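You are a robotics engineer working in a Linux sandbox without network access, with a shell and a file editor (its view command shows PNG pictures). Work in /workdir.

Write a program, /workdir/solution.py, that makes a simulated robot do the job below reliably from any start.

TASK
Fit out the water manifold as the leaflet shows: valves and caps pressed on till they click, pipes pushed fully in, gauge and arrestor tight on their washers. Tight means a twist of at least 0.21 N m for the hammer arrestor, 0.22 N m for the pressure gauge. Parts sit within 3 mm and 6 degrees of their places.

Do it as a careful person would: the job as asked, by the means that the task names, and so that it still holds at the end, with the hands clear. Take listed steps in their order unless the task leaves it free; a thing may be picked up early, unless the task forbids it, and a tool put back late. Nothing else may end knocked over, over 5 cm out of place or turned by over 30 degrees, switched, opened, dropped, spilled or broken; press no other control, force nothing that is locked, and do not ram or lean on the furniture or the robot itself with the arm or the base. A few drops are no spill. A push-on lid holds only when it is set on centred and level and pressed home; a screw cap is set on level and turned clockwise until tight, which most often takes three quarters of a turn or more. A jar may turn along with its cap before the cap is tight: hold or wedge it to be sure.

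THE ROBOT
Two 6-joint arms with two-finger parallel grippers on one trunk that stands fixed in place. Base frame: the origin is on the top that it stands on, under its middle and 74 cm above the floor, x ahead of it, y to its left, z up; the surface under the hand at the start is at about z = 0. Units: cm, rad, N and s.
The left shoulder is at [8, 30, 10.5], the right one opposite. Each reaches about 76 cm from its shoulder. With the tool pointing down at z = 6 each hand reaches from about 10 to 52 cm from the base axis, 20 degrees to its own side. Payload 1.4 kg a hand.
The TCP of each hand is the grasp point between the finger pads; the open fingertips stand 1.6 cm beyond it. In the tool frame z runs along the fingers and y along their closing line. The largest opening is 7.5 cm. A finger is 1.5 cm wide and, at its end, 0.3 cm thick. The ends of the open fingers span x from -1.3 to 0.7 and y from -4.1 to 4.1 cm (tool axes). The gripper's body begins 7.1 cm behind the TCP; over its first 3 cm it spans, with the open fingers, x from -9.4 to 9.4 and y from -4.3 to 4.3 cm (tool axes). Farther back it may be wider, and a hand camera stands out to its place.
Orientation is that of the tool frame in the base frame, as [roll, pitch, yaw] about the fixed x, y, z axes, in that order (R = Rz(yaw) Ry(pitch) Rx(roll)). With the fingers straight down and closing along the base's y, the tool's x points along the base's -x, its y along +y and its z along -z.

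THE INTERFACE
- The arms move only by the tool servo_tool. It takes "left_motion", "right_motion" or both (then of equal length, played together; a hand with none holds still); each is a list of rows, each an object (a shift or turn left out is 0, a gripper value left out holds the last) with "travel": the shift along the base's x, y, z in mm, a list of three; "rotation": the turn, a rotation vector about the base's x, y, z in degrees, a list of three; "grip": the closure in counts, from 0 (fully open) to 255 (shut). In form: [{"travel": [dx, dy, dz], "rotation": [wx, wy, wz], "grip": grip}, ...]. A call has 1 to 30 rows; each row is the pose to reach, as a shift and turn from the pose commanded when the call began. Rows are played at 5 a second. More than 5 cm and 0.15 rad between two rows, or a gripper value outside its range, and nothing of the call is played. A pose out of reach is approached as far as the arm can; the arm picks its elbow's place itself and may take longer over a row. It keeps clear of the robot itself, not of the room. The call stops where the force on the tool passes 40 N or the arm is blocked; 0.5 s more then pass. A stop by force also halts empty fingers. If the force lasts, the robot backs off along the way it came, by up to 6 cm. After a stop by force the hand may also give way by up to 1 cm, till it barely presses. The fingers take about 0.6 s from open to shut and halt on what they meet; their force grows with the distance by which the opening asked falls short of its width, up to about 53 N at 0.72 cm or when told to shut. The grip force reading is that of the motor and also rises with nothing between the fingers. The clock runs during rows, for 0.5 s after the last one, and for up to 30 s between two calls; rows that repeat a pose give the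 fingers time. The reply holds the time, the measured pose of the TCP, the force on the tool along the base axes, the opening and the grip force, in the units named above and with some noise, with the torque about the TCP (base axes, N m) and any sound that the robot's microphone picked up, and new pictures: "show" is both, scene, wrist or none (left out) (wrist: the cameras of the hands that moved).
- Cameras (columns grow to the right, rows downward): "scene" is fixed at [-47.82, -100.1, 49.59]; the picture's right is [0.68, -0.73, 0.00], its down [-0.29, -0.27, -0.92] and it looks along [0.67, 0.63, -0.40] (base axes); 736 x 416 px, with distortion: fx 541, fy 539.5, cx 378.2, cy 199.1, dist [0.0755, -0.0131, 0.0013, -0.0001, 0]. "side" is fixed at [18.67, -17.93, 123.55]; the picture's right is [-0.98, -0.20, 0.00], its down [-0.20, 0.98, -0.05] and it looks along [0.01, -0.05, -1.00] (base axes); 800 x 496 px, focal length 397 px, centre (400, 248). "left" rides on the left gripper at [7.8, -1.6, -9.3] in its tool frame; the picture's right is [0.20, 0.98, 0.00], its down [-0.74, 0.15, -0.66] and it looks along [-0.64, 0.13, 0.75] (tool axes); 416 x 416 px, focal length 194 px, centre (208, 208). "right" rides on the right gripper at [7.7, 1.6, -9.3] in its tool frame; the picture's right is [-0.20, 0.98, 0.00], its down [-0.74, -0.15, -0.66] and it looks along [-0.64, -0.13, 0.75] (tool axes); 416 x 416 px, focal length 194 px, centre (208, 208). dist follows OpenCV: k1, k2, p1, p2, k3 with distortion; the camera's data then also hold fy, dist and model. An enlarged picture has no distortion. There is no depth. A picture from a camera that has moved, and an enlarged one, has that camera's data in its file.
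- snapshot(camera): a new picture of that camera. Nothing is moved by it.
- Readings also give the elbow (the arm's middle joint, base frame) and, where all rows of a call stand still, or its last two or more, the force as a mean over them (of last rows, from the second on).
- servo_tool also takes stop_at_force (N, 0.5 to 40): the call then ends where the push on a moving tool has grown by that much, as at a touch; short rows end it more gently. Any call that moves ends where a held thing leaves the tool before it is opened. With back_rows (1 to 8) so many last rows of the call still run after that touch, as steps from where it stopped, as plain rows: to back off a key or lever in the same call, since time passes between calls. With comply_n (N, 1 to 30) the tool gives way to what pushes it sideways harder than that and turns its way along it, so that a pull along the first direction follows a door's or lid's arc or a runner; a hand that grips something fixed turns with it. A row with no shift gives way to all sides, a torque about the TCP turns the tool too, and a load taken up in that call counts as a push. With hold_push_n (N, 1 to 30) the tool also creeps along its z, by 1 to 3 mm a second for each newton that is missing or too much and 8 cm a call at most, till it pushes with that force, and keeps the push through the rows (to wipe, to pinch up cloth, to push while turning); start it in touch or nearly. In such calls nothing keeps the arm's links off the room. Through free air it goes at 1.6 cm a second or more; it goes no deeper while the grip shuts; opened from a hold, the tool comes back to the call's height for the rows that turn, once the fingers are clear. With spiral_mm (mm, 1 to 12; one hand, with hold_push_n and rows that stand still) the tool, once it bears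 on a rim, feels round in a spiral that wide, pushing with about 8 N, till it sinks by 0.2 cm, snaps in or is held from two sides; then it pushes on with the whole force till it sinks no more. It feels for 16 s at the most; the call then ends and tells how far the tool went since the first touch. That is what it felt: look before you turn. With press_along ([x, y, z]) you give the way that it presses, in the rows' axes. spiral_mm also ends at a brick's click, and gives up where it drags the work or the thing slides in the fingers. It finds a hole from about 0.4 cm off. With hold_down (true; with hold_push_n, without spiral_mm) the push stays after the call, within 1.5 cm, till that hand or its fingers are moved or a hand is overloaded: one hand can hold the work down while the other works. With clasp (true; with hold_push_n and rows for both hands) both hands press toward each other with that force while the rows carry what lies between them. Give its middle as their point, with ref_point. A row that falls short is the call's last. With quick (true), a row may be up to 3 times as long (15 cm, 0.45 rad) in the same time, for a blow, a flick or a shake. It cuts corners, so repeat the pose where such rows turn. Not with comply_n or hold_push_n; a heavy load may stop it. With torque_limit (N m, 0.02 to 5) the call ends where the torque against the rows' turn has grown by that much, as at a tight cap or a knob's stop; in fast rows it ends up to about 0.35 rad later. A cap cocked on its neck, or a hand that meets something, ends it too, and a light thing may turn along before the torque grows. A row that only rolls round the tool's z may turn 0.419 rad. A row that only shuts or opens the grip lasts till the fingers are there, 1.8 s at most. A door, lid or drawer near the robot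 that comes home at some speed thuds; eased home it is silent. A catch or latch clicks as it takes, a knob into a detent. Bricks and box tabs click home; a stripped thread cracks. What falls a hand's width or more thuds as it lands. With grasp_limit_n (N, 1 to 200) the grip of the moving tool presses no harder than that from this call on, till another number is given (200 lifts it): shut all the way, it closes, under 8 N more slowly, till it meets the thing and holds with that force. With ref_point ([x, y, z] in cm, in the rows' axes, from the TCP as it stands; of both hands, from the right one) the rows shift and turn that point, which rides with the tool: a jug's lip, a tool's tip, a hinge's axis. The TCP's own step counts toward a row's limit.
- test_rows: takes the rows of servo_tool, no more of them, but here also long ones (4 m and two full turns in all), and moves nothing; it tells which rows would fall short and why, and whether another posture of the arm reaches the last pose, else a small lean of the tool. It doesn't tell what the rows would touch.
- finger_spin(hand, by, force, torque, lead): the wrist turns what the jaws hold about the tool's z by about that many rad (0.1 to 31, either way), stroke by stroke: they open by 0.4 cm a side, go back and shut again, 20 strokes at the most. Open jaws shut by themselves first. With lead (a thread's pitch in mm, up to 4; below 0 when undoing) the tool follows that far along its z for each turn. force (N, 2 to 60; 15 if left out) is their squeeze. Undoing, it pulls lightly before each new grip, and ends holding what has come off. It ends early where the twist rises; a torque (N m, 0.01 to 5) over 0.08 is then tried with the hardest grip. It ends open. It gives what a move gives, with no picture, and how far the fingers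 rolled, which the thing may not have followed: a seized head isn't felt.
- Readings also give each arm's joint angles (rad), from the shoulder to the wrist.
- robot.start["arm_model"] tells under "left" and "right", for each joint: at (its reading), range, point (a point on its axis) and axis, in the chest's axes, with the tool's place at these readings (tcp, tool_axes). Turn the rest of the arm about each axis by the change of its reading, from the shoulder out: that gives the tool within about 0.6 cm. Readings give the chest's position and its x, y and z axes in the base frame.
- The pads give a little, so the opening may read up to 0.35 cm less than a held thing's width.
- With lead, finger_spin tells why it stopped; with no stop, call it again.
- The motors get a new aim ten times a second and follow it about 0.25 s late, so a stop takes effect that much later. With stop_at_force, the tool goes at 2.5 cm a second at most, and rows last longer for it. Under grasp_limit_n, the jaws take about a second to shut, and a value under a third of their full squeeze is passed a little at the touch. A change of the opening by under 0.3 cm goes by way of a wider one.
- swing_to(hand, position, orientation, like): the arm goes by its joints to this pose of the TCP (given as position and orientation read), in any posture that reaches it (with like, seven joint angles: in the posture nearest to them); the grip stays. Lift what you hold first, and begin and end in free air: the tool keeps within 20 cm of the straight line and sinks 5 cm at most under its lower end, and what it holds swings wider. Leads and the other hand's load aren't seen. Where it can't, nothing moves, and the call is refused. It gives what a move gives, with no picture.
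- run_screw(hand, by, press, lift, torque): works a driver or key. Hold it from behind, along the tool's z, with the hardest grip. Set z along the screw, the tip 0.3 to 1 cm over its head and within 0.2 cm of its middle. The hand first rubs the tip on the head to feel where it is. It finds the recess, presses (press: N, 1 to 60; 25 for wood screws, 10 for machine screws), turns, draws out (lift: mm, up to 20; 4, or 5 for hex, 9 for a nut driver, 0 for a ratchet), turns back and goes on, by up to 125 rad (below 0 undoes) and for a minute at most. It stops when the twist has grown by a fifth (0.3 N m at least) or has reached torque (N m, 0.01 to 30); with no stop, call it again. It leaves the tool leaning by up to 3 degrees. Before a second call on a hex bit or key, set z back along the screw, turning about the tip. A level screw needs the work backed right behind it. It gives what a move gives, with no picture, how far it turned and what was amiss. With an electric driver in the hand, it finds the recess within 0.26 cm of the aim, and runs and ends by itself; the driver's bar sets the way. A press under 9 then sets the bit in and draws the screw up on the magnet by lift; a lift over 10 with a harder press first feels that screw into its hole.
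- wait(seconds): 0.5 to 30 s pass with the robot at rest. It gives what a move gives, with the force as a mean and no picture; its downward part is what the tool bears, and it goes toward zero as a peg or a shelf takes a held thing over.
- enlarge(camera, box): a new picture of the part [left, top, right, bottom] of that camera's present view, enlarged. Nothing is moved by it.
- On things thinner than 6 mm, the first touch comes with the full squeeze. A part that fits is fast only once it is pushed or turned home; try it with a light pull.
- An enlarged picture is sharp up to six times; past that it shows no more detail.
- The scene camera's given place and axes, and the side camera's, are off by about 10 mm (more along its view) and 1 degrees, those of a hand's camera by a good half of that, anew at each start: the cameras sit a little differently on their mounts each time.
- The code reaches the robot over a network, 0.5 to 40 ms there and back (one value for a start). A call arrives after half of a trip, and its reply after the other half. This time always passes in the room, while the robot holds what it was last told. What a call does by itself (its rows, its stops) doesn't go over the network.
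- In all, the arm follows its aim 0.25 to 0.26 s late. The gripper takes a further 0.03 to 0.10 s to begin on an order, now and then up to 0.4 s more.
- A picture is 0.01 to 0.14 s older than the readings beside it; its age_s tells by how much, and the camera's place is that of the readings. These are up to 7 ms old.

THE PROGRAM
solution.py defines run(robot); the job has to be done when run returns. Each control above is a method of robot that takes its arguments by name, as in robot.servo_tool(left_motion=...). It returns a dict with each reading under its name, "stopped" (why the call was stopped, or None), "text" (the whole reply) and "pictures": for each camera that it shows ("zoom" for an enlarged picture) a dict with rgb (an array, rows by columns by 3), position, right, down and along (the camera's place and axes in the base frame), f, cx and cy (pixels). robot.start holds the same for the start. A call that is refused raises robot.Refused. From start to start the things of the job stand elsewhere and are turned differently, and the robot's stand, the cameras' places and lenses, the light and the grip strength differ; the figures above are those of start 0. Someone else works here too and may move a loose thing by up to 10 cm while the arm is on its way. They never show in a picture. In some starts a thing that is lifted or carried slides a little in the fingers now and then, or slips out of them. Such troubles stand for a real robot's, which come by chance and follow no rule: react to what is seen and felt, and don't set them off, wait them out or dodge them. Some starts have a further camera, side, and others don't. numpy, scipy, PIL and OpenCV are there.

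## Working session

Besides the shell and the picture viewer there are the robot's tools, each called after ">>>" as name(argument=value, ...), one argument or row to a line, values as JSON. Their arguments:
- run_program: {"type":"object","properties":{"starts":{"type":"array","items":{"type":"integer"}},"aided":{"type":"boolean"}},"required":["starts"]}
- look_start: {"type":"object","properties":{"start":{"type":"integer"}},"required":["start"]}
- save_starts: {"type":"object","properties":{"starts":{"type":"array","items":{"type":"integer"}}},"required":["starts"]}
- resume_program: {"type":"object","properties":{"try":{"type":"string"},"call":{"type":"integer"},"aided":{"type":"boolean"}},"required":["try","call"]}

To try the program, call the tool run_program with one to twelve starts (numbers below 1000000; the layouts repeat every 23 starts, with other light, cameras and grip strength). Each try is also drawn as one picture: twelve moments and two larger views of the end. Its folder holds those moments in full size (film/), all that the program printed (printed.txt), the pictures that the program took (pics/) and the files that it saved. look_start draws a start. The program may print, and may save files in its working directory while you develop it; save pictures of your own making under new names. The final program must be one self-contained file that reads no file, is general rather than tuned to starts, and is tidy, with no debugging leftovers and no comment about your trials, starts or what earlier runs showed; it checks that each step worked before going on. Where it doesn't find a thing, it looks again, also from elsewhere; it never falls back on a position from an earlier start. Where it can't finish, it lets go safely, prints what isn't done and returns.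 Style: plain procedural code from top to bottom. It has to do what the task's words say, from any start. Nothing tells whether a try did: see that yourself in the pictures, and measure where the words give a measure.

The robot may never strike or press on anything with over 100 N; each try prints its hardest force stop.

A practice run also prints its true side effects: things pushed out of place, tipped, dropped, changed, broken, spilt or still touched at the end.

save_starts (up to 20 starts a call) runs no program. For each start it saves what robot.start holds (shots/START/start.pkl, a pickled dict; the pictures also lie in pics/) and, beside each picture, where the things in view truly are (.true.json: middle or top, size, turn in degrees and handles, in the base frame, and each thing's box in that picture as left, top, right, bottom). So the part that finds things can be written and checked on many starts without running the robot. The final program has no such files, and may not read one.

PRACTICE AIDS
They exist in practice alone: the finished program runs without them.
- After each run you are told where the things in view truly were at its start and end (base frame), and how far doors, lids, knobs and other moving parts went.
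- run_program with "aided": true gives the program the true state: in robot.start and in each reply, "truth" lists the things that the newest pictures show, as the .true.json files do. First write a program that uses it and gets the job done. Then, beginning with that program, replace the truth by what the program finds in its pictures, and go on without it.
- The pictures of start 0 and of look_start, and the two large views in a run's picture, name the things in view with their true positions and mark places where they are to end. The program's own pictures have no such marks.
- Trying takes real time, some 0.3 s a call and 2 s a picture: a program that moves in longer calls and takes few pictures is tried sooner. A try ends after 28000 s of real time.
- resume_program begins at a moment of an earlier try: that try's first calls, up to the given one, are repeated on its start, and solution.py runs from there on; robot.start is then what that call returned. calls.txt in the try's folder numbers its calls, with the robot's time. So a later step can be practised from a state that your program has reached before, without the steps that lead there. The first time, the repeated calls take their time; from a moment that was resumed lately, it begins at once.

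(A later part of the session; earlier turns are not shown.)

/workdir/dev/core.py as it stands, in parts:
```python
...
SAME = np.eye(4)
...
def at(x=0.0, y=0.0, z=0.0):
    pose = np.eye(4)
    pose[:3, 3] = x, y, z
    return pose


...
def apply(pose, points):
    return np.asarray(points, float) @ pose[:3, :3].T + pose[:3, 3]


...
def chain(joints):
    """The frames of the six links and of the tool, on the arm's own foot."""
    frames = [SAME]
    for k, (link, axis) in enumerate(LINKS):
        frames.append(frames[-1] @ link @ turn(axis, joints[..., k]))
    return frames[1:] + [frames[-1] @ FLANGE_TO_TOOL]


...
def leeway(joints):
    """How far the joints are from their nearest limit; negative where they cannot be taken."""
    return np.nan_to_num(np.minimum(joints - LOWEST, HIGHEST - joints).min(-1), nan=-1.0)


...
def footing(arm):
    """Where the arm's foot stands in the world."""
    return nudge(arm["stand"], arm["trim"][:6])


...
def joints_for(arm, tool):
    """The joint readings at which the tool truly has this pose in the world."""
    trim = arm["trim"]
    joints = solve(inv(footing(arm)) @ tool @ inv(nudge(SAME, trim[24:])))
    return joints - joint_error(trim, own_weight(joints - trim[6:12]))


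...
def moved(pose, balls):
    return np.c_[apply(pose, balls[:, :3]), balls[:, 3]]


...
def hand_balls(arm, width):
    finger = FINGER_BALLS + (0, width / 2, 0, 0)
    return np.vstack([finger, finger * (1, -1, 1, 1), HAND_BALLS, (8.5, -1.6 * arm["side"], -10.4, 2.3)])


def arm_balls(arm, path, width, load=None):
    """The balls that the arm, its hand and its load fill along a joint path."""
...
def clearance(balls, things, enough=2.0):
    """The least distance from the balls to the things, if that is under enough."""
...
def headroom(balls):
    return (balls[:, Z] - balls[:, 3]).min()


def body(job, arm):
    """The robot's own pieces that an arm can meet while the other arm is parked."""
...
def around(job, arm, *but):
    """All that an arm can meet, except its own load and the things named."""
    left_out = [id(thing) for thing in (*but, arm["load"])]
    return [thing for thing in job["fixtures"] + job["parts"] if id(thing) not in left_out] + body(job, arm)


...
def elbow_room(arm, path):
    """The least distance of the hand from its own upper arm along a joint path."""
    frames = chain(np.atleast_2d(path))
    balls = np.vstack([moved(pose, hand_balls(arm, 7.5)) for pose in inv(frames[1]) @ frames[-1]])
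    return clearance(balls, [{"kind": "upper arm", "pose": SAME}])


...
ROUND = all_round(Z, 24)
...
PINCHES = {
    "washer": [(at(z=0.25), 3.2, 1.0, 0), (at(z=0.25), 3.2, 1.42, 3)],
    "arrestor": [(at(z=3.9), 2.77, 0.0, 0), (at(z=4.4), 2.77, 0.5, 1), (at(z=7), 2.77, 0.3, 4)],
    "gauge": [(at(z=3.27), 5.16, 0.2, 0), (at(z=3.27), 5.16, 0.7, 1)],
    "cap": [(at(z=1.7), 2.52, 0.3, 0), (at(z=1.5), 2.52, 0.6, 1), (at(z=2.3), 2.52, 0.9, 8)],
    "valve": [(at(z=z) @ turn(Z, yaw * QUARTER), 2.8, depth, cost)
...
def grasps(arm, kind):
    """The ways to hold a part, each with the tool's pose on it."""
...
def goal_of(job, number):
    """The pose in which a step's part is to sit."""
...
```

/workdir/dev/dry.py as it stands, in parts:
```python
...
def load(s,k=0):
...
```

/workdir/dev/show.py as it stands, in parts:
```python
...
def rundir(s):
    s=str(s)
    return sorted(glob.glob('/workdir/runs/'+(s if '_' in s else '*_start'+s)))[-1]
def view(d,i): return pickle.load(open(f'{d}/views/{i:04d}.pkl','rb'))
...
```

```bash
cd /workdir; cat src/80_mount.py src/90_job.py
```

```text
# ---------------------------------------------------------------- fitting a part

# For each kind: its seat on the manifold or on a valve, how deep it goes on, and the pushes to try (N).
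FITS = {"washer": (at(z=BOSS_SEAT), 1.73, [0.5, 1]), "arrestor": (at(z=6.6), 0.58, []), "gauge": (at(z=6.6), 0.58, []),
        "cap": (at(z=STUB_SEAT), 2.18, range(8, 25, 4)), "pipe": (OUTLET @ at(z=5.95), 2.36, range(2, 11, 2)),
        "valve": (at(z=STUB_SEAT) @ turn(Z, -QUARTER), 2.18, range(8, 25, 4)),
        "handle": (at(z=5.63), 1.14, range(3, 13, 3))}
CLICKING, THREADED = ("cap", "valve"), ("arrestor", "gauge")
TIGHT_LEVEL, THREAD_DROP, TIGHT_TWIST = 5.9, 0.18 / (2 * np.pi), 0.4
# Where to feel for an opening that the part misses although the two look lined up.
FEELERS = 0.2 * np.array([(0, 0), (0, 0), (1, 0), (0, 1), (0, -1), (-1, 0), (1.4, 1.4), (1.4, -1.4), (-1.4, 0)])


def tip_of(part):
    return np.array([0.0, 0.0, SHAPES[part["kind"]]["low"][Z]])


def offset(part, pose, goal):
    """Where a part's tip is from its place, in the goal's axes."""
    return apply(inv(goal) @ pose, tip_of(part)) - tip_of(part)


def started(part, goal):
    """Whether a part is some way on its place."""
    off = offset(part, part["pose"], goal)
    return off[Z] < FITS[part["kind"]][1] - 0.28 and norm(off[:2]) < 0.3


def sight_up(job, arm, goal, free=False):
    """Look at the held part and its place together. Gives the goal as the arm reckons it; None without the part."""
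    if not check_hold(job, arm):
        return None
    part = arm["load"]
    tip = apply(part["pose"], tip_of(part))
    view = photograph(arm, tip, 22)
    take_fix(arm, view, standing_in(job, view), free)
    part["pose"] = tool_now(arm) @ part["held"]
    aim = at(*apply(tool_now(arm) @ inv(tool_in(view)), tip) - tip) @ goal
    log(" SIGHT", part["kind"], offset(part, part["pose"], aim), np.degrees(gap(aim, part["pose"])[:3]), "drift", aim[:3, 3] - goal[:3, 3], arm["force"])  #D
    return aim


def push(arm, aim, force):
    """Press the held part on along the way to its place. Gives how far it went."""
    part = arm["load"]
    out = offset(part, tool_now(arm) @ part["held"], aim)[Z]
    ahead = aim @ at(z=max(out - 0.6, -0.2))
    if out > -0.9 and holding(arm):
        press(arm, ahead @ inv(part["held"]), apply(ahead, tip_of(part)), -force * aim[:3, Z])
    log("  push", force, offset(part, tool_now(arm) @ part["held"], aim), np.degrees(gap(aim, tool_now(arm) @ part["held"])[:3]), arm["force"])  #D
    return out - offset(part, tool_now(arm) @ part["held"], aim)[Z]


def enter(job, arm, goal):
    """Start the held part onto its place. Gives the goal as the arm reckons it, or None if it would not go."""
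    part = arm["load"]
    depth, lead, misses = FITS[part["kind"]][1], np.zeros(2), 0
    if not travel(job, arm, eased(arm, at(z=1.8) @ goal @ at(z=depth + 0.7) @ inv(part["held"]))):
        return None
    aim = sight_up(job, arm, goal, True)
    for _ in range(12):
        if aim is None or misses == len(FEELERS):
            break
        back, rim, inside = (aim @ at(*lead + FEELERS[misses], depth + out) @ inv(part["held"])
                             for out in (0.7, 0.3, -0.3 if part["kind"] == "pipe" else -0.9))
        if leeway(joints_for(arm, np.array([rim, inside]))).min() < -0.04:
            break
        out = offset(part, part["pose"], aim)[Z]
        drawn_back = eased(arm, at(*goal[:3, Z] * max(depth + 0.5 - out, 0)) @ tool_now(arm))
        follow(arm, [drawn_back, run_up(arm, at(z=1) @ back, rim, apply(part["held"], tip_of(part)))], 0.4)
        if not follow(arm, [eased(arm, rim), eased(arm, inside)], 0.15, False):
            break
        if part["kind"] == "pipe":
            push(arm, aim @ at(*lead + FEELERS[misses]), 3)
        aim = sight_up(job, arm, goal)
        if aim is not None:
            if started(part, aim):
                return aim
            miss = offset(part, part["pose"], aim)[:2] - FEELERS[misses]
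            lead = (lead - 0.6 * miss).clip(-0.4, 0.4)
            misses += norm(miss) < 0.15
    slide(arm, at(z=1) @ at(*2 * goal[:3, Z]) @ tool_now(arm))
    return None


def push_home(job, arm, goal, aim):
    """Press the started part on, harder and rocking it where it sticks. Tells whether it went home."""
    part = arm["load"]
    for effort, rocking in ((1.0, 0.0), (1.2, 1.5), (1.4, 2.5)):
        for force, aside in zip(FITS[part["kind"]][2], rocking * FEELERS[1:]):
            while "snap" not in arm["heard"] and push(arm, aim @ at(*aside), effort * force) > 0.2:
                pass
        relax(arm)
        aim = sight_up(job, arm, goal)
        if aim is None:
            break
        out = offset(part, part["pose"], aim)[Z]
        if "snap" in arm["heard"] or (part["kind"] not in CLICKING and out < (0.9 if part["kind"] == "washer" else 0.2)):
            return True
    return "snap" in arm["heard"]


def twist_on(arm, drag):
    """Turn the held part on in small steps while the twist keeps rising. Tells whether it got tight."""
    for step in range(7):
        aim = solve(nudge(chain(arm["aim"])[-1], np.array([0, 0, -0.06, 0, 0, 0])))
        if leeway(aim) < -0.02 or not play(arm, [aim] * 3):
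            break
        log("  twist", arm["twist"], drag, arm["joints"])  #D
        if not 0.05 * (step - 1) < arm["twist"] - drag < TIGHT_TWIST:
            break
    return arm["twist"] - drag >= TIGHT_TWIST


def screw_down(job, arm, aim, fresh):
    """Turn the held part clockwise, stroke by stroke and slowly toward the end. Tells whether it got tight."""
    part = arm["load"]
    grasp, angles, things = inv(aim) @ tool_now(arm), np.arange(40, -41, -1) * 0.1, around(job, arm)
    free = [leeway(joints) > 0.03 and elbow_room(arm, joints) > 0 and clearance(arm_balls(arm, joints, 7.5), things) > 0.2
            for joints in joints_for(arm, aim @ turn(Z, angles) @ grasp)]
    first, last = 40 - np.cumprod(free[39::-1]).sum(), 40 + np.cumprod(free[41:]).sum()
    here, turned, opening, drags = 40, 0.0, arm["width"] + 2.6, [0.1]
    for _ in range(50):
        start, easy = here, fresh and turned + angles[here] - angles[last] < 20
        tools = aim @ at(z=fresh * max(TIGHT_LEVEL - aim[Z, 3], -turned * THREAD_DROP)) @ turn(Z, angles) @ grasp
        through = follow(arm, joints_for(arm, at(z=-0.25) @ tools[start:last + 1]), 1.0 if easy else 0.6, False,
                         torque_limit=0.45 if easy else 0.3)
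        here = first + np.argmin(norm(joints_for(arm, tools[first:last + 1]) - arm["joints"], axis=1))
        turned += angles[start] - angles[here]
        log(" stroke", first, start, here, last, turned, through, arm["twist"], arm["force"], arm["width"], tool_now(arm)[Z, 3])  #D
        if through and arm["twist"] < np.median(drags) + 0.15:
            drags.append(arm["twist"])
        elif twist_on(arm, max(np.median(drags), 0)):
            return True
        if not holding(arm) or turned > 50:
            break
        if through or here > last - 4:
            set_jaws(arm, opening)
            follow(arm, joints_for(arm, tools[first:here + 1][::-1]))
            set_jaws(arm, 0)
            here = first
    return False


def in_place(job, arm, part, goal):
    """Look at a part that has been let go on its place. Tells whether it sits all the way on."""
    view = photograph(arm, apply(goal, SHAPES[part["kind"]]["middle"]), 20)
    part["pose"] = goal
    take_fix(arm, view, standing_in(job, view))
    sights = [(view, part["kind"], SAME, hand_in(view) + [MANIFOLD] + standing_in(job, view, part))]
    axis = abs(goal[:3, Z])
    fits = [fit(sights, goal @ at(z=out), np.r_[0.01 + 0.1 * axis, 0.05 + 0.5 * axis], CLOSELY) for out in (0, 0.6, 1.2, 1.8)]
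    pose, score, _ = fits[0] if fits[0][1] > best_of(fits)[1] - 0.1 else best_of(fits)
    step = gap(goal, unspun(part["kind"], pose, goal))
    home = "snap" in arm["heard"] or step[3:] @ goal[:3, Z] < (0.18 if part["kind"] == "pipe" else 0.3)
    part["pose"] = nudge(goal, step * np.r_[axis, axis * (not home)])
    agreement = colour_match(view, paints(view, []), part)[0]
    log(" IN PLACE", part["kind"], view["id"], fits[0][1], score, agreement, step * ([57.3] * 3 + [1] * 3))  #D
    mark("fit%04d" % view["id"], (view["eye"], part["kind"], pose))  #D
    return home and agreement > 0.1


def mount(job, move):
    """Fit the held part at the move's end and let go of it. Tells whether it is seen to sit there."""
    arm, goal = move["arm"], move["end"]
    part, arm["heard"] = arm["load"], ""
    threaded, aim = part["kind"] in THREADED, enter(job, arm, goal)
    if aim is None:
        job["setbacks"].append(goal @ inv(part["held"]))
        return False
    for attempt in range(3):
        if attempt and not take_hold(job, part, dict(move, start=part["pose"])):
            break
        done = screw_down(job, arm, aim, attempt == 0) if threaded else push_home(job, arm, goal, aim)
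        let_go(arm)
        seen = in_place(job, arm, part, at(z=threaded * (TIGHT_LEVEL - goal[Z, 3])) @ goal)
        if seen and (done or part["kind"] not in CLICKING + THREADED):
            return True
    return False


# ---------------------------------------------------------------- the job

# The leaflet's steps in their order: the kind of part, its colour and its place along the manifold.
VALVES = [("red", STUBS[0]), ("red", STUBS[2]), ("blue", STUBS[3]), ("blue", STUBS[4])]
STEPS = ([("washer", "", BOSS_Y), ("washer", "", -BOSS_Y), ("arrestor", "", BOSS_Y), ("gauge", "", -BOSS_Y),
          ("cap", "", STUBS[1]), ("cap", "", STUBS[5])] + [("valve", "", y) for _, y in VALVES]
         + [(kind, colour, y) for kind in ("pipe", "handle") for colour, y in VALVES])


def peer(job, wanted, point):
    """Look round a point from several sides till the wanted parts are known, however they lie."""
    arm = min(job["arms"], key=lambda each: abs(norm(each["stand"][:3, 3] - point) - 35))
    for heading in (0.0, np.pi, QUARTER):
        if not all_known(job, wanted) and face(job, arm, point * [1, 1, 0], 24, 0.35, heading):
            look_round(job, arm)
            if not all_known(job, wanted):
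                look_round(job, arm, tumbled=wanted[0][0])


def search(job, wanted, near):
    """Seek a missing part where it was last known, then all over the table, then at stray patches of its colour."""
    peer(job, wanted, near)
    job["hints"], visited = [], [near]
    sweep(job, wanted, 0.25)
    for paint, point in sorted(job["hints"], key=lambda hint: norm(hint[1] - near)):
        kind, colour = wanted[0]
        if kind in KINDS[paint] and colour in ("", paint) and min(norm(visited - point, axis=1)) > 10 > len(visited):
            visited.append(point)
            peer(job, wanted, point)


def goal_of(job, number):
    """The pose in which a step's part is to sit."""
    kind, _, y = STEPS[number]
    seat = at(y=y) @ (FITS["valve"][0] if kind in ("pipe", "handle") else SAME)
    for valve in job["parts"]:
        if valve["fitted"] and valve["kind"] == "valve" and abs(valve["pose"][Y, 3] - y) < 1:
            seat = valve["pose"]
    return seat @ FITS[kind][0]


def foreseen(job, first, last):
    """The job as it will stand once these steps are done too."""
    return dict(job, parts=job["parts"] + [{"kind": STEPS[k][0], "pose": goal_of(job, k)} for k in range(first, last)])


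def clearing_move(job, number, chosen):
    """A move that saves a later part from being boxed in by this step, if one is needed."""
    soon = foreseen(job, number, number + 1)
    for part in job["parts"]:
        turns = [k for k in range(number + 1, len(STEPS)) if STEPS[k][:2] == (part["kind"], part["colour"])]
        if turns and not part["fitted"] and part is not chosen and norm(middle(part) - middle(soon["parts"][-1])) < 20:
            goal, later = goal_of(job, turns[-1]), foreseen(job, number, turns[-1])
            if_left = total(next_move(soon, [part], goal))
            move = plan(job, part, goal, stopovers_for(later, part), later) if if_left > 14 else None
            if total(move) + 2 < if_left:
                log("CLEAR", part["kind"], middle(part), if_left, total(move))  #D
                return move
    return None


def do_step(job, number):
    """Fit one part, taking it up anew as often as it gets away. Tells whether it sits in its place."""
    kind, colour, y = STEPS[number]
    wanted = [step[:2] for step in STEPS[number:] if step[:2] == (kind, colour)]
    goal, near, searches = goal_of(job, number), np.array([-12.0, y, 0.0]), 0
    for attempt in range(20):
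        log("STEP", number, kind, colour, y)  #D
        mark("job", (job, number))  #D
        move = next_move(job, loose(job, kind, colour), goal)
        if move is None:
            searches += 1
            if searches > 2:
                break
            for part in loose(job, kind, colour):
                near = middle(part)
                forget(job, part)
            search(job, wanted + wanted[:searches - 1], near)
            continue
        if move["final"] and attempt < 10:
            move = clearing_move(job, number, move["part"]) or move
        arm, part = move["arm"], move["part"]
        known = [(part["kind"], part["colour"])] * len(loose(job, part["kind"], part["colour"]))
        log("MOVE", part["kind"], arm["name"], move["width"], move["total"], move["final"], middle(part), joints_for(arm, move["start"] @ move["pose"]))  #D
        if not (take_hold(job, part, move) and lift(job, arm)):
            job["setbacks"].append(move["start"] @ move["pose"])
        elif move["final"]:
            part["fitted"] = mount(job, move)
        elif not set_down(job, arm, move["end"]):
            job["setbacks"].append(move["end"] @ move["pose"])
        if part["fitted"]:
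            return True
        if arm["load"]:
            put_aside(job, arm)
        near = middle(part)
        if not check_place(job, arm, part):
            forget(job, part)
            search(job, known, near)
        elif kind != "washer" and started(part, goal):
            break
    return False


def new_job(robot):
    return {"arms": [new_arm(robot, "right"), new_arm(robot, "left")], "fixtures": [MANIFOLD], "parts": [],
            "setbacks": [], "hints": []}


def run(robot):
    job, done = new_job(robot), 0
    if get_bearings(job):
        sweep(job, [step[:2] for step in STEPS])
        while done < len(STEPS) and do_step(job, done):
            done += 1
        travel(job, job["arms"][0], parked(job["arms"][0]))
    if done < len(STEPS):
        print("Not fitted:", ", ".join(f"{colour} {kind}".strip() for kind, colour, _ in STEPS[done:]))
```

```bash
cd /workdir; cat dev/lg dev/sm.py dev/show.py dev/dry.py dev/why.py dev/dryall dev/ed.py | cut -c1-260
```

```text
#!/bin/bash
# lg START [from to] : short log
d=$(ls -d /workdir/runs/*_start$1 2>/dev/null | tail -1); [[ $1 == *_* ]] && d=/workdir/runs/$1
awk -v a=${2:-0} -v b=${3:-99999} '$1>=a && $1<=b' $d/log.txt | grep -Ev "${4:-guess|follow|calibrate|travel|  fix|found}" | sed -E 's/ +/ /g; s/\[ /[/g; s/ \]/]/g; s/np.float64//g; s/([0-9]\.[0-9]{3})[0-9]+/\1/g' | cut -c1-${W:-170}
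import sys,re; sys.path.insert(0,'/workdir/dev')
import glob
# one line per run: events per step. P plan, c close_in, h shut, s SIGHT, p push, ! snap, k stroke, t twist, f found, g gone, X stop, T thud, I in place
for a in sys.argv[1:]:
  for d in (sorted(glob.glob('/workdir/runs/%s_start*'%a)) if len(a)==3 and a[0]=='0' else sorted(glob.glob('/workdir/runs/'+(a if '_' in a else '*_start'+a)))[-1:]):
    o=''; on=False
    for l in open(d+'/log.txt'):
        w=l.split()
        if len(w)<3 or not w[0].isdigit(): continue
        k=w[2]
        if k=='STEP': o+=' [%s@%s]'%(w[3],w[0]); on=True
        elif k=='>>': o+='!' if 'snap' in l else 'T' if 'thud' in l else 'x' if 'torque grew' in l else '{%s}'%' '.join(w[4:])[:70]
        elif k in('END','FAILED','ERROR'): o+=' '+' '.join(w[1:])
        elif on: o+={'close_in':'c','shut':'h','SIGHT':'s','push':'p','stroke':'k','twist':'t','found':'f','gone':'g','IN':'I','DOWN':'D','ASIDE':'A','LOST':'L','CLEAR':'C'}.get(k,'')
    o=re.sub(r'([a-z])\1{2,}(?![^{]*})',lambda m:'%s%d'%(m.group(1),len(m.group(0))),o)
    print(d.split('/')[-1],o)
import sys,os,glob,pickle; sys.path.insert(0,'/workdir/dev')
os.environ['OPENBLAS_NUM_THREADS']='1'
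from core import *; from vw import sheet; import devlog
def rundir(s):
    s=str(s)
    return sorted(glob.glob('/workdir/runs/'+(s if '_' in s else '*_start'+s)))[-1]
def view(d,i): return pickle.load(open(f'{d}/views/{i:04d}.pkl','rb'))
def over(v,fits,k=2):
    im=cv2.resize(v['rgb'],None,fx=k,fy=k,interpolation=cv2.INTER_CUBIC)
    for eye,kind,pose in fits:
        w=dict(v,eye=eye)
        for u in (outline(w,kind,pose,hand_in(w),500)[1]+.5)*k-.5: cv2.circle(im,tuple(int(round(x)) for x in u),1,(0,255,0),-1)
    cv2.putText(im,str(v['id']),(5,15*k),0,.5*k,(255,255,0),k)
    return im
def truth(s):
    from ex import true_parts
    w=sorted([p['pose'][:2,3] for p in true_parts(s%23,SAME) if p['kind']=='washer'],key=lambda p:-p[1])
    yaw=np.pi/4 if s%23 in (9,16,19) else 0
    c=(w[0]+w[1])/2-apply(turn(Z,yaw),(-9,-36.5,0))[:2]
    if not yaw: c=np.round(c/5)*5
    M=at(*c)@turn(Z,yaw)
    return M,true_parts(s%23,M)
if __name__=='__main__':
    os.system("rm -f /workdir/v/a.png")
    d=rundir(sys.argv[1]); ims=[]
    for a in sys.argv[2:]:
        i=int(a.rstrip('r')); ims.append(over(view(d,i),[] if a[-1]=='r' else [devlog.unmark(f) for f in glob.glob(f'{d}/marks/*_fit{i:04d}*.pkl')]))
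    c=min(4,len(ims)); sheet(ims,c,'a',.5 if c>2 else .75)
import sys; sys.path.insert(0,'/workdir/dev')
import main,core,devlog,glob,show
from core import *
def stub(arm,path):
    job=core._job
    return min(clearance(arm_balls(arm,path,7.5),body(job,arm),5),elbow_room(arm,path))>.3
core.in_reach=stub
def load(s,k=0):
    if s[0]=='L':
        job=load('019_start25'); n=int(s[1:]); M,P=show.truth(n); rng=np.random.default_rng(n)
        for a in job['arms']:
            a['stand']=inv(M)@a['foot']@at(rng.uniform(-2,2)*(n>22)); a['trim']=a['trim']*0; a['trim'][9:12]=rng.normal(0,.04,3)*(n>22); a['joints']=a['aim']=parked(a)
        job['parts']=[dict(p,colour=p['colour'] if p['colour'] in('red','blue') else '',fitted=False,spread=ON_A_TOP) for p in P]
        job['fixtures'][1]['pose']=at(24); job['fixtures'][2]['pose']=at(40)
    else: job,n=devlog.unmark(sorted(glob.glob(show.rundir(s)+'/marks/*_job.pkl'))[k])
    for a in job['arms']: a['grasps']={}
    core._job=job; return job
if __name__=='__main__':
    a,b=0,18
    for s in sys.argv[1:]:
        if ':' in s: a,b=map(int,s.split(':')); continue
        print(s,main.dry(load(s),a,b).replace('2:MISSING 3:MISSING ',''),flush=True)
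import sys; sys.path.insert(0,'/workdir/dev')
from dry import *
def why(job,part,pose=None,top=8):
    pose=part['pose'] if pose is None else pose; kind=part['kind']; R=[]
    for arm in job['arms']:
        things=around(job,arm,part)
        for g in grasps(arm,kind):
            for pl in pose@ALIKE[kind]:
                T=pl@g['pose']; q=joints_for(arm,T)
                if leeway(q)<-.1 or T[2,2]>-.2 or abs(T[2,1])>.3: continue
                b=arm_balls(arm,q,g['width']+SPARE); h=headroom(b); o=way_out(T); b=np.vstack([b,moved(at(*2*o),b),moved(at(*5*o),b)])
                r=[(clearance(b,[t],3),t['kind']) for t in things]+[(h,'floor'),(elbow_room(arm,q),'elbow'),(10*(leeway(q)-.04),'limit')]
                r.sort(); R.append((r[0][0]+.01*r[1][0],arm['name'],g['width'],g['depth'],[(round(float(a),2),k) for a,k in r[:3]],q.round(2)))
    R.sort(key=lambda r:-r[0])
    for r in R[:top]: print(*r[1:])
if __name__=='__main__':
    job=load(sys.argv[1]); M=show.truth(int(sys.argv[1].split('start')[-1]))[0]; xy=np.array(list(map(float,sys.argv[2:4])))
    part=min(job['parts'],key=lambda p:norm(apply(M,middle(p))[:2]-xy)); print(part['kind'],(M@part['pose'])[:3,3],[(M@nudge(a['stand'],a['trim'][:6]))[:3,3] for a in job['arms']]); why(job,part)
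#!/bin/bash
# dryall FROM TO [range]
cd /workdir; python dev/dry.py $3 $(for i in $(seq $1 2 $2); do echo L$i; done) > v/d1.txt 2>&1 & python dev/dry.py $3 $(for i in $(seq $(($1+1)) 2 $2); do echo L$i; done) > v/d2.txt 2>&1; wait
sort -V v/d1.txt v/d2.txt | sed -E 's/ [0-9]+:[rl][0-9][rl]?(\([0-9]+s\))?\b//g; s/\([0-9]+s\)//g'
import glob
def F(p): return glob.glob('/workdir/src/%s*.py'%p)[0] if '/' not in str(p) else p
def sub(p,a,b):
    p=F(p); t=open(p).read(); assert t.count(a)>=1,(p,a); open(p,'w').write(t.replace(a,b))
def put(p,new):
    "replace (or append) the top-level functions given in new"
    import re
    p=F(p); t=open(p).read()
    for f in re.split(r'\n\n\n(?=def )',new.strip('\n')):
        name=re.match(r'def (\w+)',f).group(1); m=re.search(r'^def %s\(.*?\n\n\n'%name,t,re.S|re.M)
        t=t[:m.start()]+f+'\n\n\n'+t[m.end():] if m else t+f+'\n\n\n'
    open(p,'w').write(t)
def cut(p,*names):
    import re
    p=F(p); t=open(p).read()
    for name in names:
        m=re.search(r'^def %s\(.*?\n\n\n'%name,t,re.S|re.M); t=t[:m.start()]+t[m.end():]
    open(p,'w').write(t)
```

```bash
cd /workdir; W=170 dev/lg 23 900 1000 'follow|calibrate|fix|guess' | head -70
```

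```text
 905 856.1 found red pipe [-2.75 52.35 0.8] 271
 906 856.1 check_place pipe 272 0.181 -1.0 [0. -0. -3.15 4.17 -5.49 0.02] [-1.36 41.54 0.83]
 910 856.1 check_place pipe 276 0.172 -1.0 [0. 0. -3.02 4.12 -5.48 0.04] [-1.4 41.55 0.84]
 910 856.1 STEP 11 pipe red 3.9
 912 856.1 plan pipe 330 197 [27.42] left 1.6 [0.68 19.43] [-0.44 -0.21 2.45 0.87 0.55 1.47 -1.23 0.84 0.96 0.73 0.76 1.86]
 915 856.1 plan pipe 3618 255 [18.03 17.06 23.08 29.1] right 1.6 [0.07 0.07 0.07 6.86] [1.23 0.88 0.95 1.13 -0.01 0.1 -1.5 0.18 2.03 0.75 0.03 0.12]
 915 856.1 MOVE pipe right 1.6 17.061 False [-2.75 52.35 0.8] [1.23 0.88 0.95 1.13 -0.01 0.1]
 915 856.1 travel right [1.23 0.88 0.82 1.25 -0.01 0.1] [0.65 8.37 0.]
 920 865.4 check_place pipe 279 0.63 0.963 [-0.01 0. 0.02 -0.02 -0.03 0.01] [-2.78 52.33 0.81]
 923 868.9 check_place pipe 280 0.62 0.916 [0. -0. -0.19 0. -0.02 0.08] [-2.77 52.3 0.89]
 923 868.9 close_in [-0.02 -0.02 -0.05] [2.9 5.6 0.8]
 925 871.9 touch [0.11 -0.19 -0.28] [0.6 2.2 3.]
 926 873.2 shut 1.46
 928 874.9 check_hold pipe 281 0.58 0.596 [-0.15 0.14 -0.89 0.01 0.05 0.11] [-2.35 0.05 1.17] 1.46
 928 874.9 travel right [-1.5 0.14 1.96 0.86 0.03 0.14] [2.16 19.79 2.18]
 931 884.8 check_hold pipe 282 0.615 0.649 [0.05 -0.08 0.28 -0. -0.02 -0.] [-2.35 0.03 1.17] 1.46
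 933 888.3 DOWN [-17. -27. 0.8] [0. 0. 0. -0. -0.02 0.04]
 937 892.7 check_place pipe 283 0.635 0.925 [0.02 -0. -0.23 0.04 -0.03 0.04] [-16.96 -27.03 0.84]
 937 892.7 STEP 11 pipe red 3.9
 938 892.7 plan pipe 242 103 [10.92] right 1.6 [0.07 6.86] [-1.51 0.58 1.51 1.21 0. 0.11 0.14 -0.17 2.15 1.39 0.23 0.23]
 938 892.7 MOVE pipe right 1.6 10.917 True [-16.96 -27.03 0.84] [-1.51 0.58 1.51 1.21 0. 0.11]
 938 892.7 travel right [-1.51 0.55 1.44 1.32 0. 0.11] [0. 2.41 0.]
 944 896.6 check_place pipe 287 0.625 0.941 [0.01 0. -0.19 -0.15 0.03 0.] [-17.11 -27.01 0.84]
 947 900.2 check_place pipe 288 0.617 0.903 [0. -0. 0.19 -0.07 -0. -0.03] [-17.18 -27.01 0.81]
 947 900.2 close_in [0.08 0.06 0.11] [-0.6 -0.4 1.1]
 949 903.2 touch [0.15 0.01 -0.15] [0.4 0.9 5.7]
 950 904.5 shut 1.46
 952 906.2 check_hold pipe 289 0.652 0.675 [0.06 -0.51 -0.3 -0.08 -0. 0.04] [-0.08 -0. 0.84] 1.46
 955 906.2 travel right [0.16 -0.3 2.18 1.5 0.23 0.27] [2.16 12.75 9.22]
 958 914.9 check_hold pipe 290 0.597 0.667 [-0.03 -0.42 0.16 -0.01 -0.01 0.02] [-0.09 -0.01 0.86] 1.46
 959 914.9 SIGHT pipe [1.98 -0.37 2.37] [-0.04 -2.9 -0.03] drift [-0.06 -0.03 0.07] [3. 0.2 2.5]
 962 920.4 push 3 [-0.12 0.05 1.92] [0.5 1.17 -0.17] [-5.3 0.4 -1.]
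 963 920.4 check_hold pipe 292 0.643 0.712 [0.05 -0.59 -0.25 0. 0.01 -0.01] [-0.08 -0. 0.85] 1.46
 964 920.4 SIGHT pipe [-0.06 0.01 2.12] [0.5 0.67 0.23] drift [0.15 0.04 0.05] [-5.3 0.4 -1.]
 966 924.2 >> servo_tool the right upper arm leant on something, up to 4 N
 967 925.8 push 3 [0.03 0. 0.54] [0.27 -2.75 -0.07] [-2.7 1. 0.9]
 968 925.8 check_hold pipe 294 0.594 0.761 SLID [0.09 -5.78 -0.58 -0. -0.02 0.05] [-0.09 -0.02 0.9] 1.46
 969 925.8 SIGHT pipe [0.46 0.04 0.5] [0.25 -8.19 1.99] drift [0.06 0.03 0.05] [-2.7 1. 0.9]
 972 931.8 push 3 [0.12 -0.17 2.24] [-0.08 0.93 -0.33] [-7.5 1.3 -3.]
 973 931.8 check_hold pipe 296 0.752 0.764 [0.08 0.44 -0.24 -0.01 0.01 0.02] [-0.09 -0.01 0.92] 1.46
 974 931.8 SIGHT pipe [-0.16 -0.19 2.33] [-0.08 1.42 -0.2] drift [0.15 0.04 0.03] [-7.5 1.3 -3.]
 977 937.3 push 3 [0.22 -0.22 2.28] [-0.12 1.36 -0.08] [-5.4 -0.6 -0.5]
 978 937.3 check_hold pipe 298 0.736 0.739 [-0. 0.01 0.02 0. -0. -0.] [-0.09 -0.01 0.92] 1.46
 979 937.3 SIGHT pipe [0.08 -0.12 2.29] [-0.12 1.37 -0.1] drift [0.16 0.03 0.03] [-5.4 -0.6 -0.5]
 980 938.6 >> servo_tool right hand out of reach, approached as far as the arm can: row 3 (row 3: joint 4 at its end (1 is at the shoulder); short by 0.5 cm and 0.017 rad
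 982 942.1 push 3 [0.24 -0.1 2.13] [0.69 0.51 -0.08] [-4.6 0.1 -1.1]
 983 942.1 check_hold pipe 300 0.738 0.72 [-0.02 -0.19 0.04 0. -0. -0.01] [-0.09 -0.01 0.92] 1.46
 984 942.1 SIGHT pipe [0.26 0.05 2.1] [0.69 0.31 -0.07] drift [0.12 0.03 0.05] [-4.6 0.1 -1.1]
 985 943.6 >> servo_tool right hand out of reach, approached as far as the arm can: row 4 (row 4: joint 4 at its end (1 is at the shoulder); short by 0.3 cm and 0.0 rad) 
 986 945.7 >> servo_tool the right upper arm leant on something, up to 7 N
 987 947.2 push 3 [0.14 0.09 2.4] [0.61 1.36 -0.4] [-4.5 -0.9 -0.4]
 988 947.2 check_hold pipe 302 0.739 0.763 [0.02 0.05 -0.07 -0. 0. 0.] [-0.09 -0.01 0.92] 1.46
 989 947.2 SIGHT pipe [-0.1 0.36 2.33] [0.61 1.42 -0.34] drift [0.05 0.08 0.04] [-4.5 -0.9 -0.4]
 990 948.6 >> servo_tool right hand out of reach, approached as far as the arm can: row 3 (row 3: joint 4 at its end (1 is at the shoulder); short by 0.5 cm and 0.017 rad
 992 952.0 push 3 [0.1 0.12 2.36] [1.35 1.19 -0.57] [-5.6 -0.1 -2.5]
 993 952.0 check_hold pipe 304 0.733 0.764 [-0. 0.13 0.01 -0. 0. 0.] [-0.09 -0.01 0.92] 1.46
 994 952.0 SIGHT pipe [-0.11 0.41 2.35] [1.35 1.31 -0.61] drift [0.03 0.03 0.09] [-5.6 -0.1 -2.5]
 995 952.9 >> servo_tool right hand out of reach, approached as far as the arm can: row 1 (row 1: joint 4 at its end (1 is at the shoulder); short by 0.4 cm and 0.017 rad
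 996 954.9 >> servo_tool the right upper arm leant on something, up to 5 N
 997 956.4 push 3 [-0.07 0.29 2.38] [0.82 0.99 -1.1] [-3.8 1. 1.4]
 998 956.4 check_hold pipe 306 0.734 0.763 [0. -0.1 -0.01 -0. -0. 0.] [-0.09 -0.01 0.92] 1.46
 999 956.4 SIGHT pipe [-0.14 0.4 2.36] [0.82 0.9 -1.06] drift [-0. 0.01 0.07] [-3.8 1. 1.4]
1000 957.5 >> servo_tool right hand out of reach, approached as far as the arm can: row 2 (row 2: joint 4 at its end (1 is at the shoulder); short by 0.6 cm and 0.035 rad
```

```bash
cd /workdir; cat dev/devlog.py | cut -c1-240; ls runs/025_start23 ; sed -n 966,967p runs/025_start23/calls.txt | cut -c1-300; grep -h "leant\|>>" runs/025_start*/log.txt | grep -v "snap\|torque grew\|thud" | sed -E 's/^ *[0-9]+ +[0-9.]+ //; s/[0-9.]+/N/g' | cut -c1-150 | sort | uniq -c | sort -rn | head -20
```

```text
import faulthandler,pickle,os,time,numpy as np,cv2
np.set_printoptions(precision=2,suppress=True,linewidth=200)
cv2.setNumThreads(1)
S={'f':None,'n':0,'t':0.0,'calls':0,'on':False}
def log(*a):
    if S['on']:
        if S['f'] is None: S['f']=open('log.txt','w')
        print('%4d %6.1f'%(S['calls'],S['t']),*[round(float(x),3) if isinstance(x,(float,np.floating)) else x for x in a],file=S['f'],flush=True)
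    elif S.get('echo'): print(*a)
def keep(view,arm,picture):
    view['id']=S['n']; S['n']+=1
    if S['on']:
        os.makedirs('views',exist_ok=True)
        pickle.dump(dict(view,arm=arm['name'],call=S['calls'],raw={k:v for k,v in picture.items() if k!='rgb'},truth=S.get('truth')),open('views/%04d.pkl'%view['id'],'wb'))
def mark(name,obj):
    if S['on']:
        os.makedirs('marks',exist_ok=True)
        class P(pickle.Pickler):
            def persistent_id(s,o): return 'robot' if isinstance(o,Spy) else 'grasps' if type(o) is dict and 'washer' in o else None
        P(open('marks/%04d_%s.pkl'%(S['calls'],name),'wb')).dump((obj,S['n']))
def unmark(path,robot=None):
    class U(pickle.Unpickler):
        def persistent_load(s,i): return robot if i=='robot' else {}
    obj,S['n']=U(open(path,'rb')).load(); S['calls']=int(os.path.basename(path)[:4]); return obj
SKIP=('left_','right_','chest','time_s','right joints','left joints','stops so far')
class Spy:
    def __init__(s,robot): s.r=robot; s.start=robot.start; s.Refused=robot.Refused; S['on']=True; s.t0=time.time(); s.dog=open('stall.txt','w'); faulthandler.dump_traceback_later(S.get('stall',900),exit=True,file=s.dog)
    def __getattr__(s,k):
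        def f(**kw):
            assert time.time()-s.t0<S.get('limit',4500),'dev time limit'
            faulthandler.dump_traceback_later(S.get('stall',900),exit=True,file=s.dog)
            r=getattr(s.r,k)(**kw); S['calls']+=1; S['t']=r.get('time_s',S['t'])
            if r.get('pictures'): S['truth']=r.get('truth')
            t=[l for l in r.get('text','').split('\n') if l and not l.startswith(SKIP) and '.png' not in l]
            if t and k not in('snapshot','enlarge','test_rows'): log('   >>',k,' | '.join(t)[:400])
            return r
        return f
calls.txt
core_used.py
film
film.png
log.txt
marks
out.pkl
pics
printed.txt
solution.py
stall.txt
views
966 924.2 s servo_tool
967 925.8 s servo_tool
     13    >> servo_tool right hand out of reach, approached as far as the arm can: row N (row N: joint N at its end (N is at the shoulder); short by N cm and
      7    >> servo_tool the right upper arm leant on something, up to N N
      2    >> servo_tool stopped in row N (right hand): the held thing left the tool; the commanded pose is now the measured one
      1    >> servo_tool right hand out of reach, approached as far as the arm can: row N (row N: the arm would meet the robot's body; short by N cm and N rad
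      1    >> servo_tool right hand out of reach, approached as far as the arm can: row N (row N: the arm can't take that pose from this posture; short by N c
      1    >> servo_tool heard: pop
```

```bash
cd /workdir; cat > /tmp/a.py <<'E'
import sys; sys.path.insert(0,'/workdir/dev')
from dry import *
from show import *
for s,ids in (('025_start23',range(290,312,2)),):
    job=load(s,-1); arm=[a for a in job['arms'] if a['name']=='right'][0]; d=rundir(s)
    print(footing(arm)[:3,3],arm['trim'][6:12])
    for i in ids:
        v=view(d,i); q=v['joints']; f=chain(q+arm['trim'][6:12]); c=apply(inv(f[1])@f[-1],(8.5,1.6,-10.4))
        print(i,v['call'],q,round(elbow_room(arm,q),2),round(elbow_room(arm,q+arm['trim'][6:12]),2),c,round(clearance(arm_balls(arm,q,2),body(job,arm),5),2))
E
python /tmp/a.py; W=170 dev/lg 28 975 1060 'follow|calibrate|fix|guess|check_hold|check_place' | head -50; python dev/show.py 23 291r 293r 295r 303r
```

```text
[-18.95   5.18  -0.01] [-0.    0.01 -0.01 -0.01 -0.   -0.05]
290 958 [ 0.16 -0.3   2.16  1.49  0.23  0.27] 1.09 0.91 [ 6.19  2.84 10.91] 3.96
292 963 [ 0.14 -0.21  2.19  1.43  0.21  0.24] 0.85 0.71 [6.08 2.59 9.85] 3.85
294 968 [ 0.14 -0.2   2.17  1.38  0.22  0.25] 1.5 1.39 [6.81 2.6  9.18] 3.68
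296 973 [ 0.11 -0.11  2.16  1.47  0.21  0.25] 1.23 1.06 [ 6.36  2.82 10.77] 3.67
298 978 [ 0.12 -0.11  2.15  1.48  0.21  0.26] 1.33 1.16 [ 6.44  2.88 10.97] 3.75
300 983 [ 0.12 -0.12  2.15  1.48  0.19  0.26] 1.43 1.25 [ 6.53  2.92 10.96] 3.91
302 988 [ 0.13 -0.11  2.16  1.47  0.19  0.27] 1.44 1.24 [ 6.4   3.16 10.76] 3.56
304 993 [ 0.12 -0.12  2.16  1.47  0.18  0.26] 1.39 1.19 [ 6.37  3.11 10.79] 3.53
306 998 [ 0.12 -0.12  2.17  1.47  0.18  0.28] 1.44 1.23 [ 6.35  3.24 10.63] 3.5
308 1019 [ 0.19 -0.27  2.19  1.5   0.22  0.37] 1.65 1.37 [ 6.06  4.03 10.5 ] 3.04
310 1024 [ 1.    0.05  1.27  1.46  0.   -0.  ] 2.0 2.0 [15.47  0.87 21.79] 5
 975 880.3 push 8.0 [0.11 0.02 -0.24] [-0. 0.26 0.25] [-7.4 -0.4 1.2]
 976 881.9 push 10.0 [0.14 0.07 -0.25] [-0.01 0.21 0.37] [-9.2 -1.3 1.5]
 979 883.2 SIGHT pipe [0.1 -0. -0.04] [-0.39 0.96 0.68] drift [-0.02 -0.04 0.02] [-1.3 0.6 -1.]
 983 887.8 IN PLACE pipe 240 0.375 0.375 0.749 [-0. -0.37 -0.4 -0.12 0.04 -0.02]
 983 887.8 STEP 11 pipe red 3.9
1022 887.8 plan pipe 400 159 [11.05] right 1.6 [0.17 6.9] [1.08 -0.03 2.32 0.93 -0.19 1.05 0.13 -0.16 2.14 1.4 0.21 0.22]
1027 887.8 plan handle 74 21 [7.62] right 1.6 [5.18 2.13] [1.06 0.17 2.1 1.05 0.02 -0.26 -0.43 -0.22 2.04 1.4 -0.17 1.17]
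1027 887.8 MOVE pipe right 1.6 11.054 True [-15.95 25.19 0.9] [1.08 -0.03 2.32 0.93 -0.19 1.05]
1030 887.8 travel right [1.08 -0.08 2.24 1.07 -0.19 1.05] [0. 2.81 2.18]
1041 898.7 close_in [0.02 -0.18 0.05] [0. -0.5 0.9]
1043 901.7 touch [0.03 -0.07 -0.17] [-0.3 -1.5 4.6]
1044 903.1 shut 1.46
1049 904.8 travel right [0.15 -0.3 2.17 1.5 0.21 0.26] [2.18 8.94 9.17]
1053 912.7 SIGHT pipe [2.12 -0.44 2.36] [0.12 -3.33 0.23] drift [-0.07 -0.07 0.06] [2.17 0.49 3.09]
1054 914.7 >> servo_tool the right upper arm leant on something, up to 5 N
1055 916.8 >> servo_tool the right upper arm leant on something, up to 5 N
1056 918.4 push 3 [-0.05 0.2 1.27] [0.32 -0.6 -0.33] [-2.5 0.2 0.5]
1058 918.4 SIGHT pipe [-0.06 0.07 1.47] [0.32 -0.69 -0.47] drift [0.12 0.05 0.05] [-2.5 0.2 0.5]
1059 920.1 push 2.0 [-0.03 0.04 0.54] [0.13 -0.76 -0.1] [-3.6 0.1 0.2]
1060 921.7 push 2.0 [-0.06 0.06 0.43] [-0.08 1.03 -0.13] [-6.6 0.3 -1.2]
```

View /workdir/runs/025_start23/film.png

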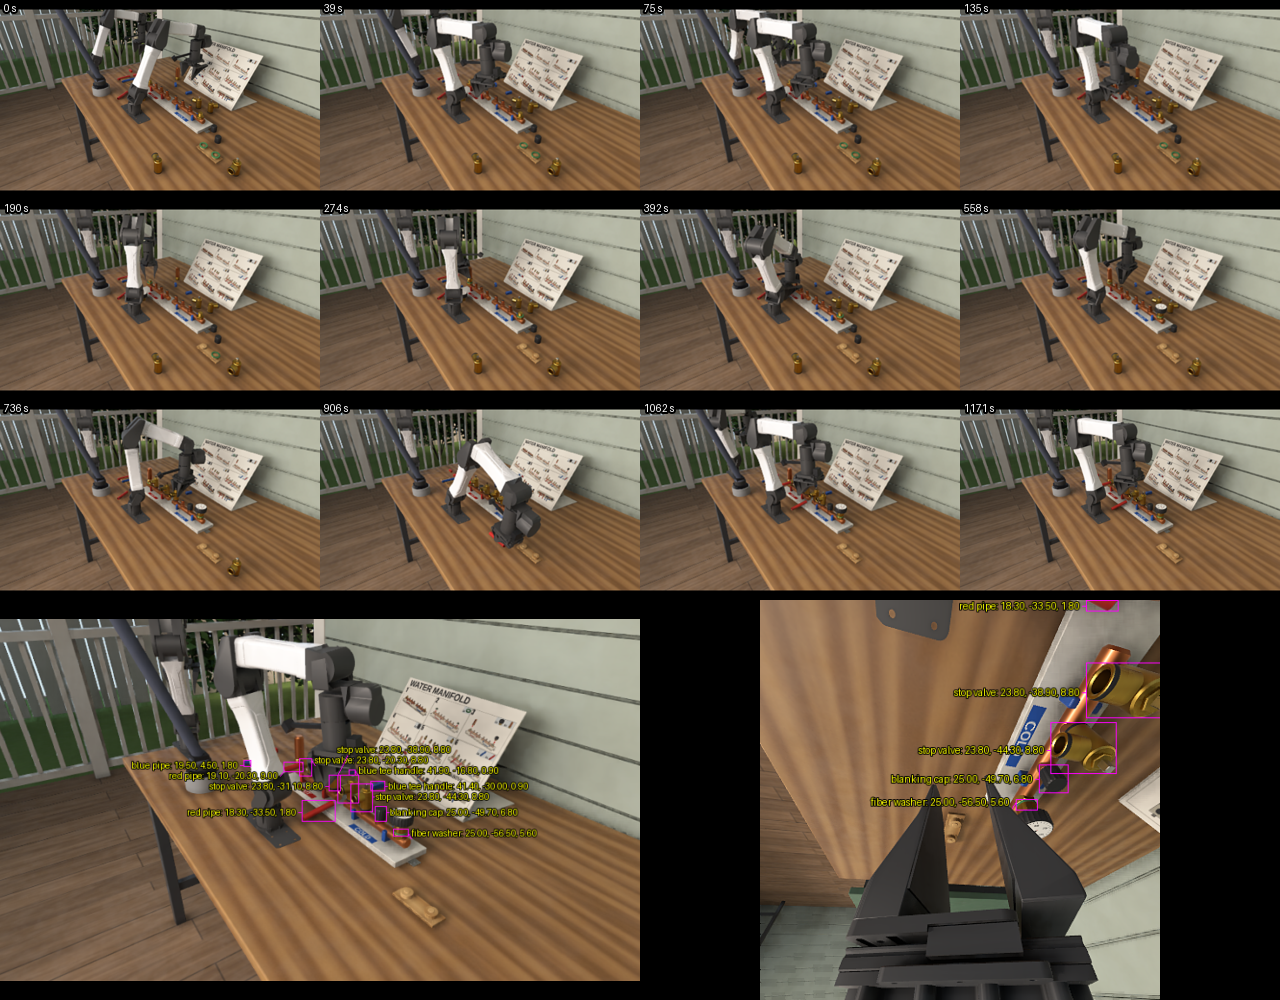

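```bash
cd /workdir; cat > /tmp/a.py <<'E'
import sys; sys.path.insert(0,'/workdir/dev')
from dry import *
from show import *
job=load('025_start23',-1)
job['parts']=[p for p in job['parts'] if p['fitted']]
goal=goal_of(job,11); part=dict(kind='pipe',pose=goal)
core.PINCHES['pipe']+=[(at(z=-.8),1.6,.95,3)]
def er(arm,q):
    frames = chain(np.atleast_2d(q+arm['trim'][6:12]))
    balls = np.vstack([moved(pose, hand_balls(arm, 7.5)) for pose in inv(frames[1]) @ frames[-1]])
    return clearance(balls, [{"kind": "upper arm", "pose": SAME}],9)
for arm in job['arms']:
  R=[]
  for g in grasps(arm,'pipe'):
    for k,pl in enumerate(goal@ROUND):
        T=pl@g['pose']; B=pl@at(z=3.06)@g['pose']; q=joints_for(arm,np.array([T,B]))
        if leeway(q).min()<0.03 or T[2,2]>0.1: continue
        b=arm_balls(arm,q,3.4); c=clearance(b,around(job,arm),5); e=er(arm,q)
        if c>0 and e>.5 and headroom(b)>.5: R.append((round(abs(T[2,1]),2),round(g['pose'][2,3],1),round(np.degrees(np.arcsin(g['pose'][2,2]))),round(leeway(q).min(),2),round(c,1),round(e,1),round(clearance(b,body(job,arm),9),1),q[1].round(2)))
  R.sort(key=lambda r:r[:3]); print(arm['name'],len(R))
  for r in R[::1+len(R)//45]: print(*r)
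E
python /tmp/a.py
```

```text
right 5
0.26 -1.1 20 0.04 0.3 1.1 3.6 [ 0.12 -0.09  2.15  1.48  0.2   0.25]
0.26 -0.3 20 0.03 0.5 0.7 2.8 [ 0.12 -0.12  2.18  1.48  0.2   0.25]
0.5 -1.0 10 0.05 0.1 1.5 2.8 [ 0.36 -0.16  2.22  1.47  0.41  0.52]
0.5 -0.8 0 0.09 0.5 0.6 1.0 [ 0.45 -0.31  2.28  1.42  0.46  0.54]
0.5 -0.2 10 0.04 0.2 1.2 2.6 [ 0.37 -0.19  2.24  1.48  0.4   0.54]
left 6
0.71 -1.3 30 0.14 0.1 9 2.0 [-1.25  0.82  1.    0.7   0.75  1.83]
0.71 -1.1 20 0.24 0.3 9 0.3 [-1.31  0.73  1.15  0.55  0.55  1.74]
0.71 -0.5 30 0.16 0.5 9 1.3 [-1.27  0.8   1.03  0.67  0.74  1.82]
0.71 0.4 40 0.04 0.4 9 1.6 [-1.24  0.92  0.83  0.87  0.93  1.92]
0.71 0.5 30 0.18 0.4 9 0.4 [-1.29  0.79  1.07  0.64  0.73  1.8 ]
0.71 1.6 40 0.07 0.4 9 0.4 [-1.26  0.89  0.9   0.81  0.91  1.89]
```

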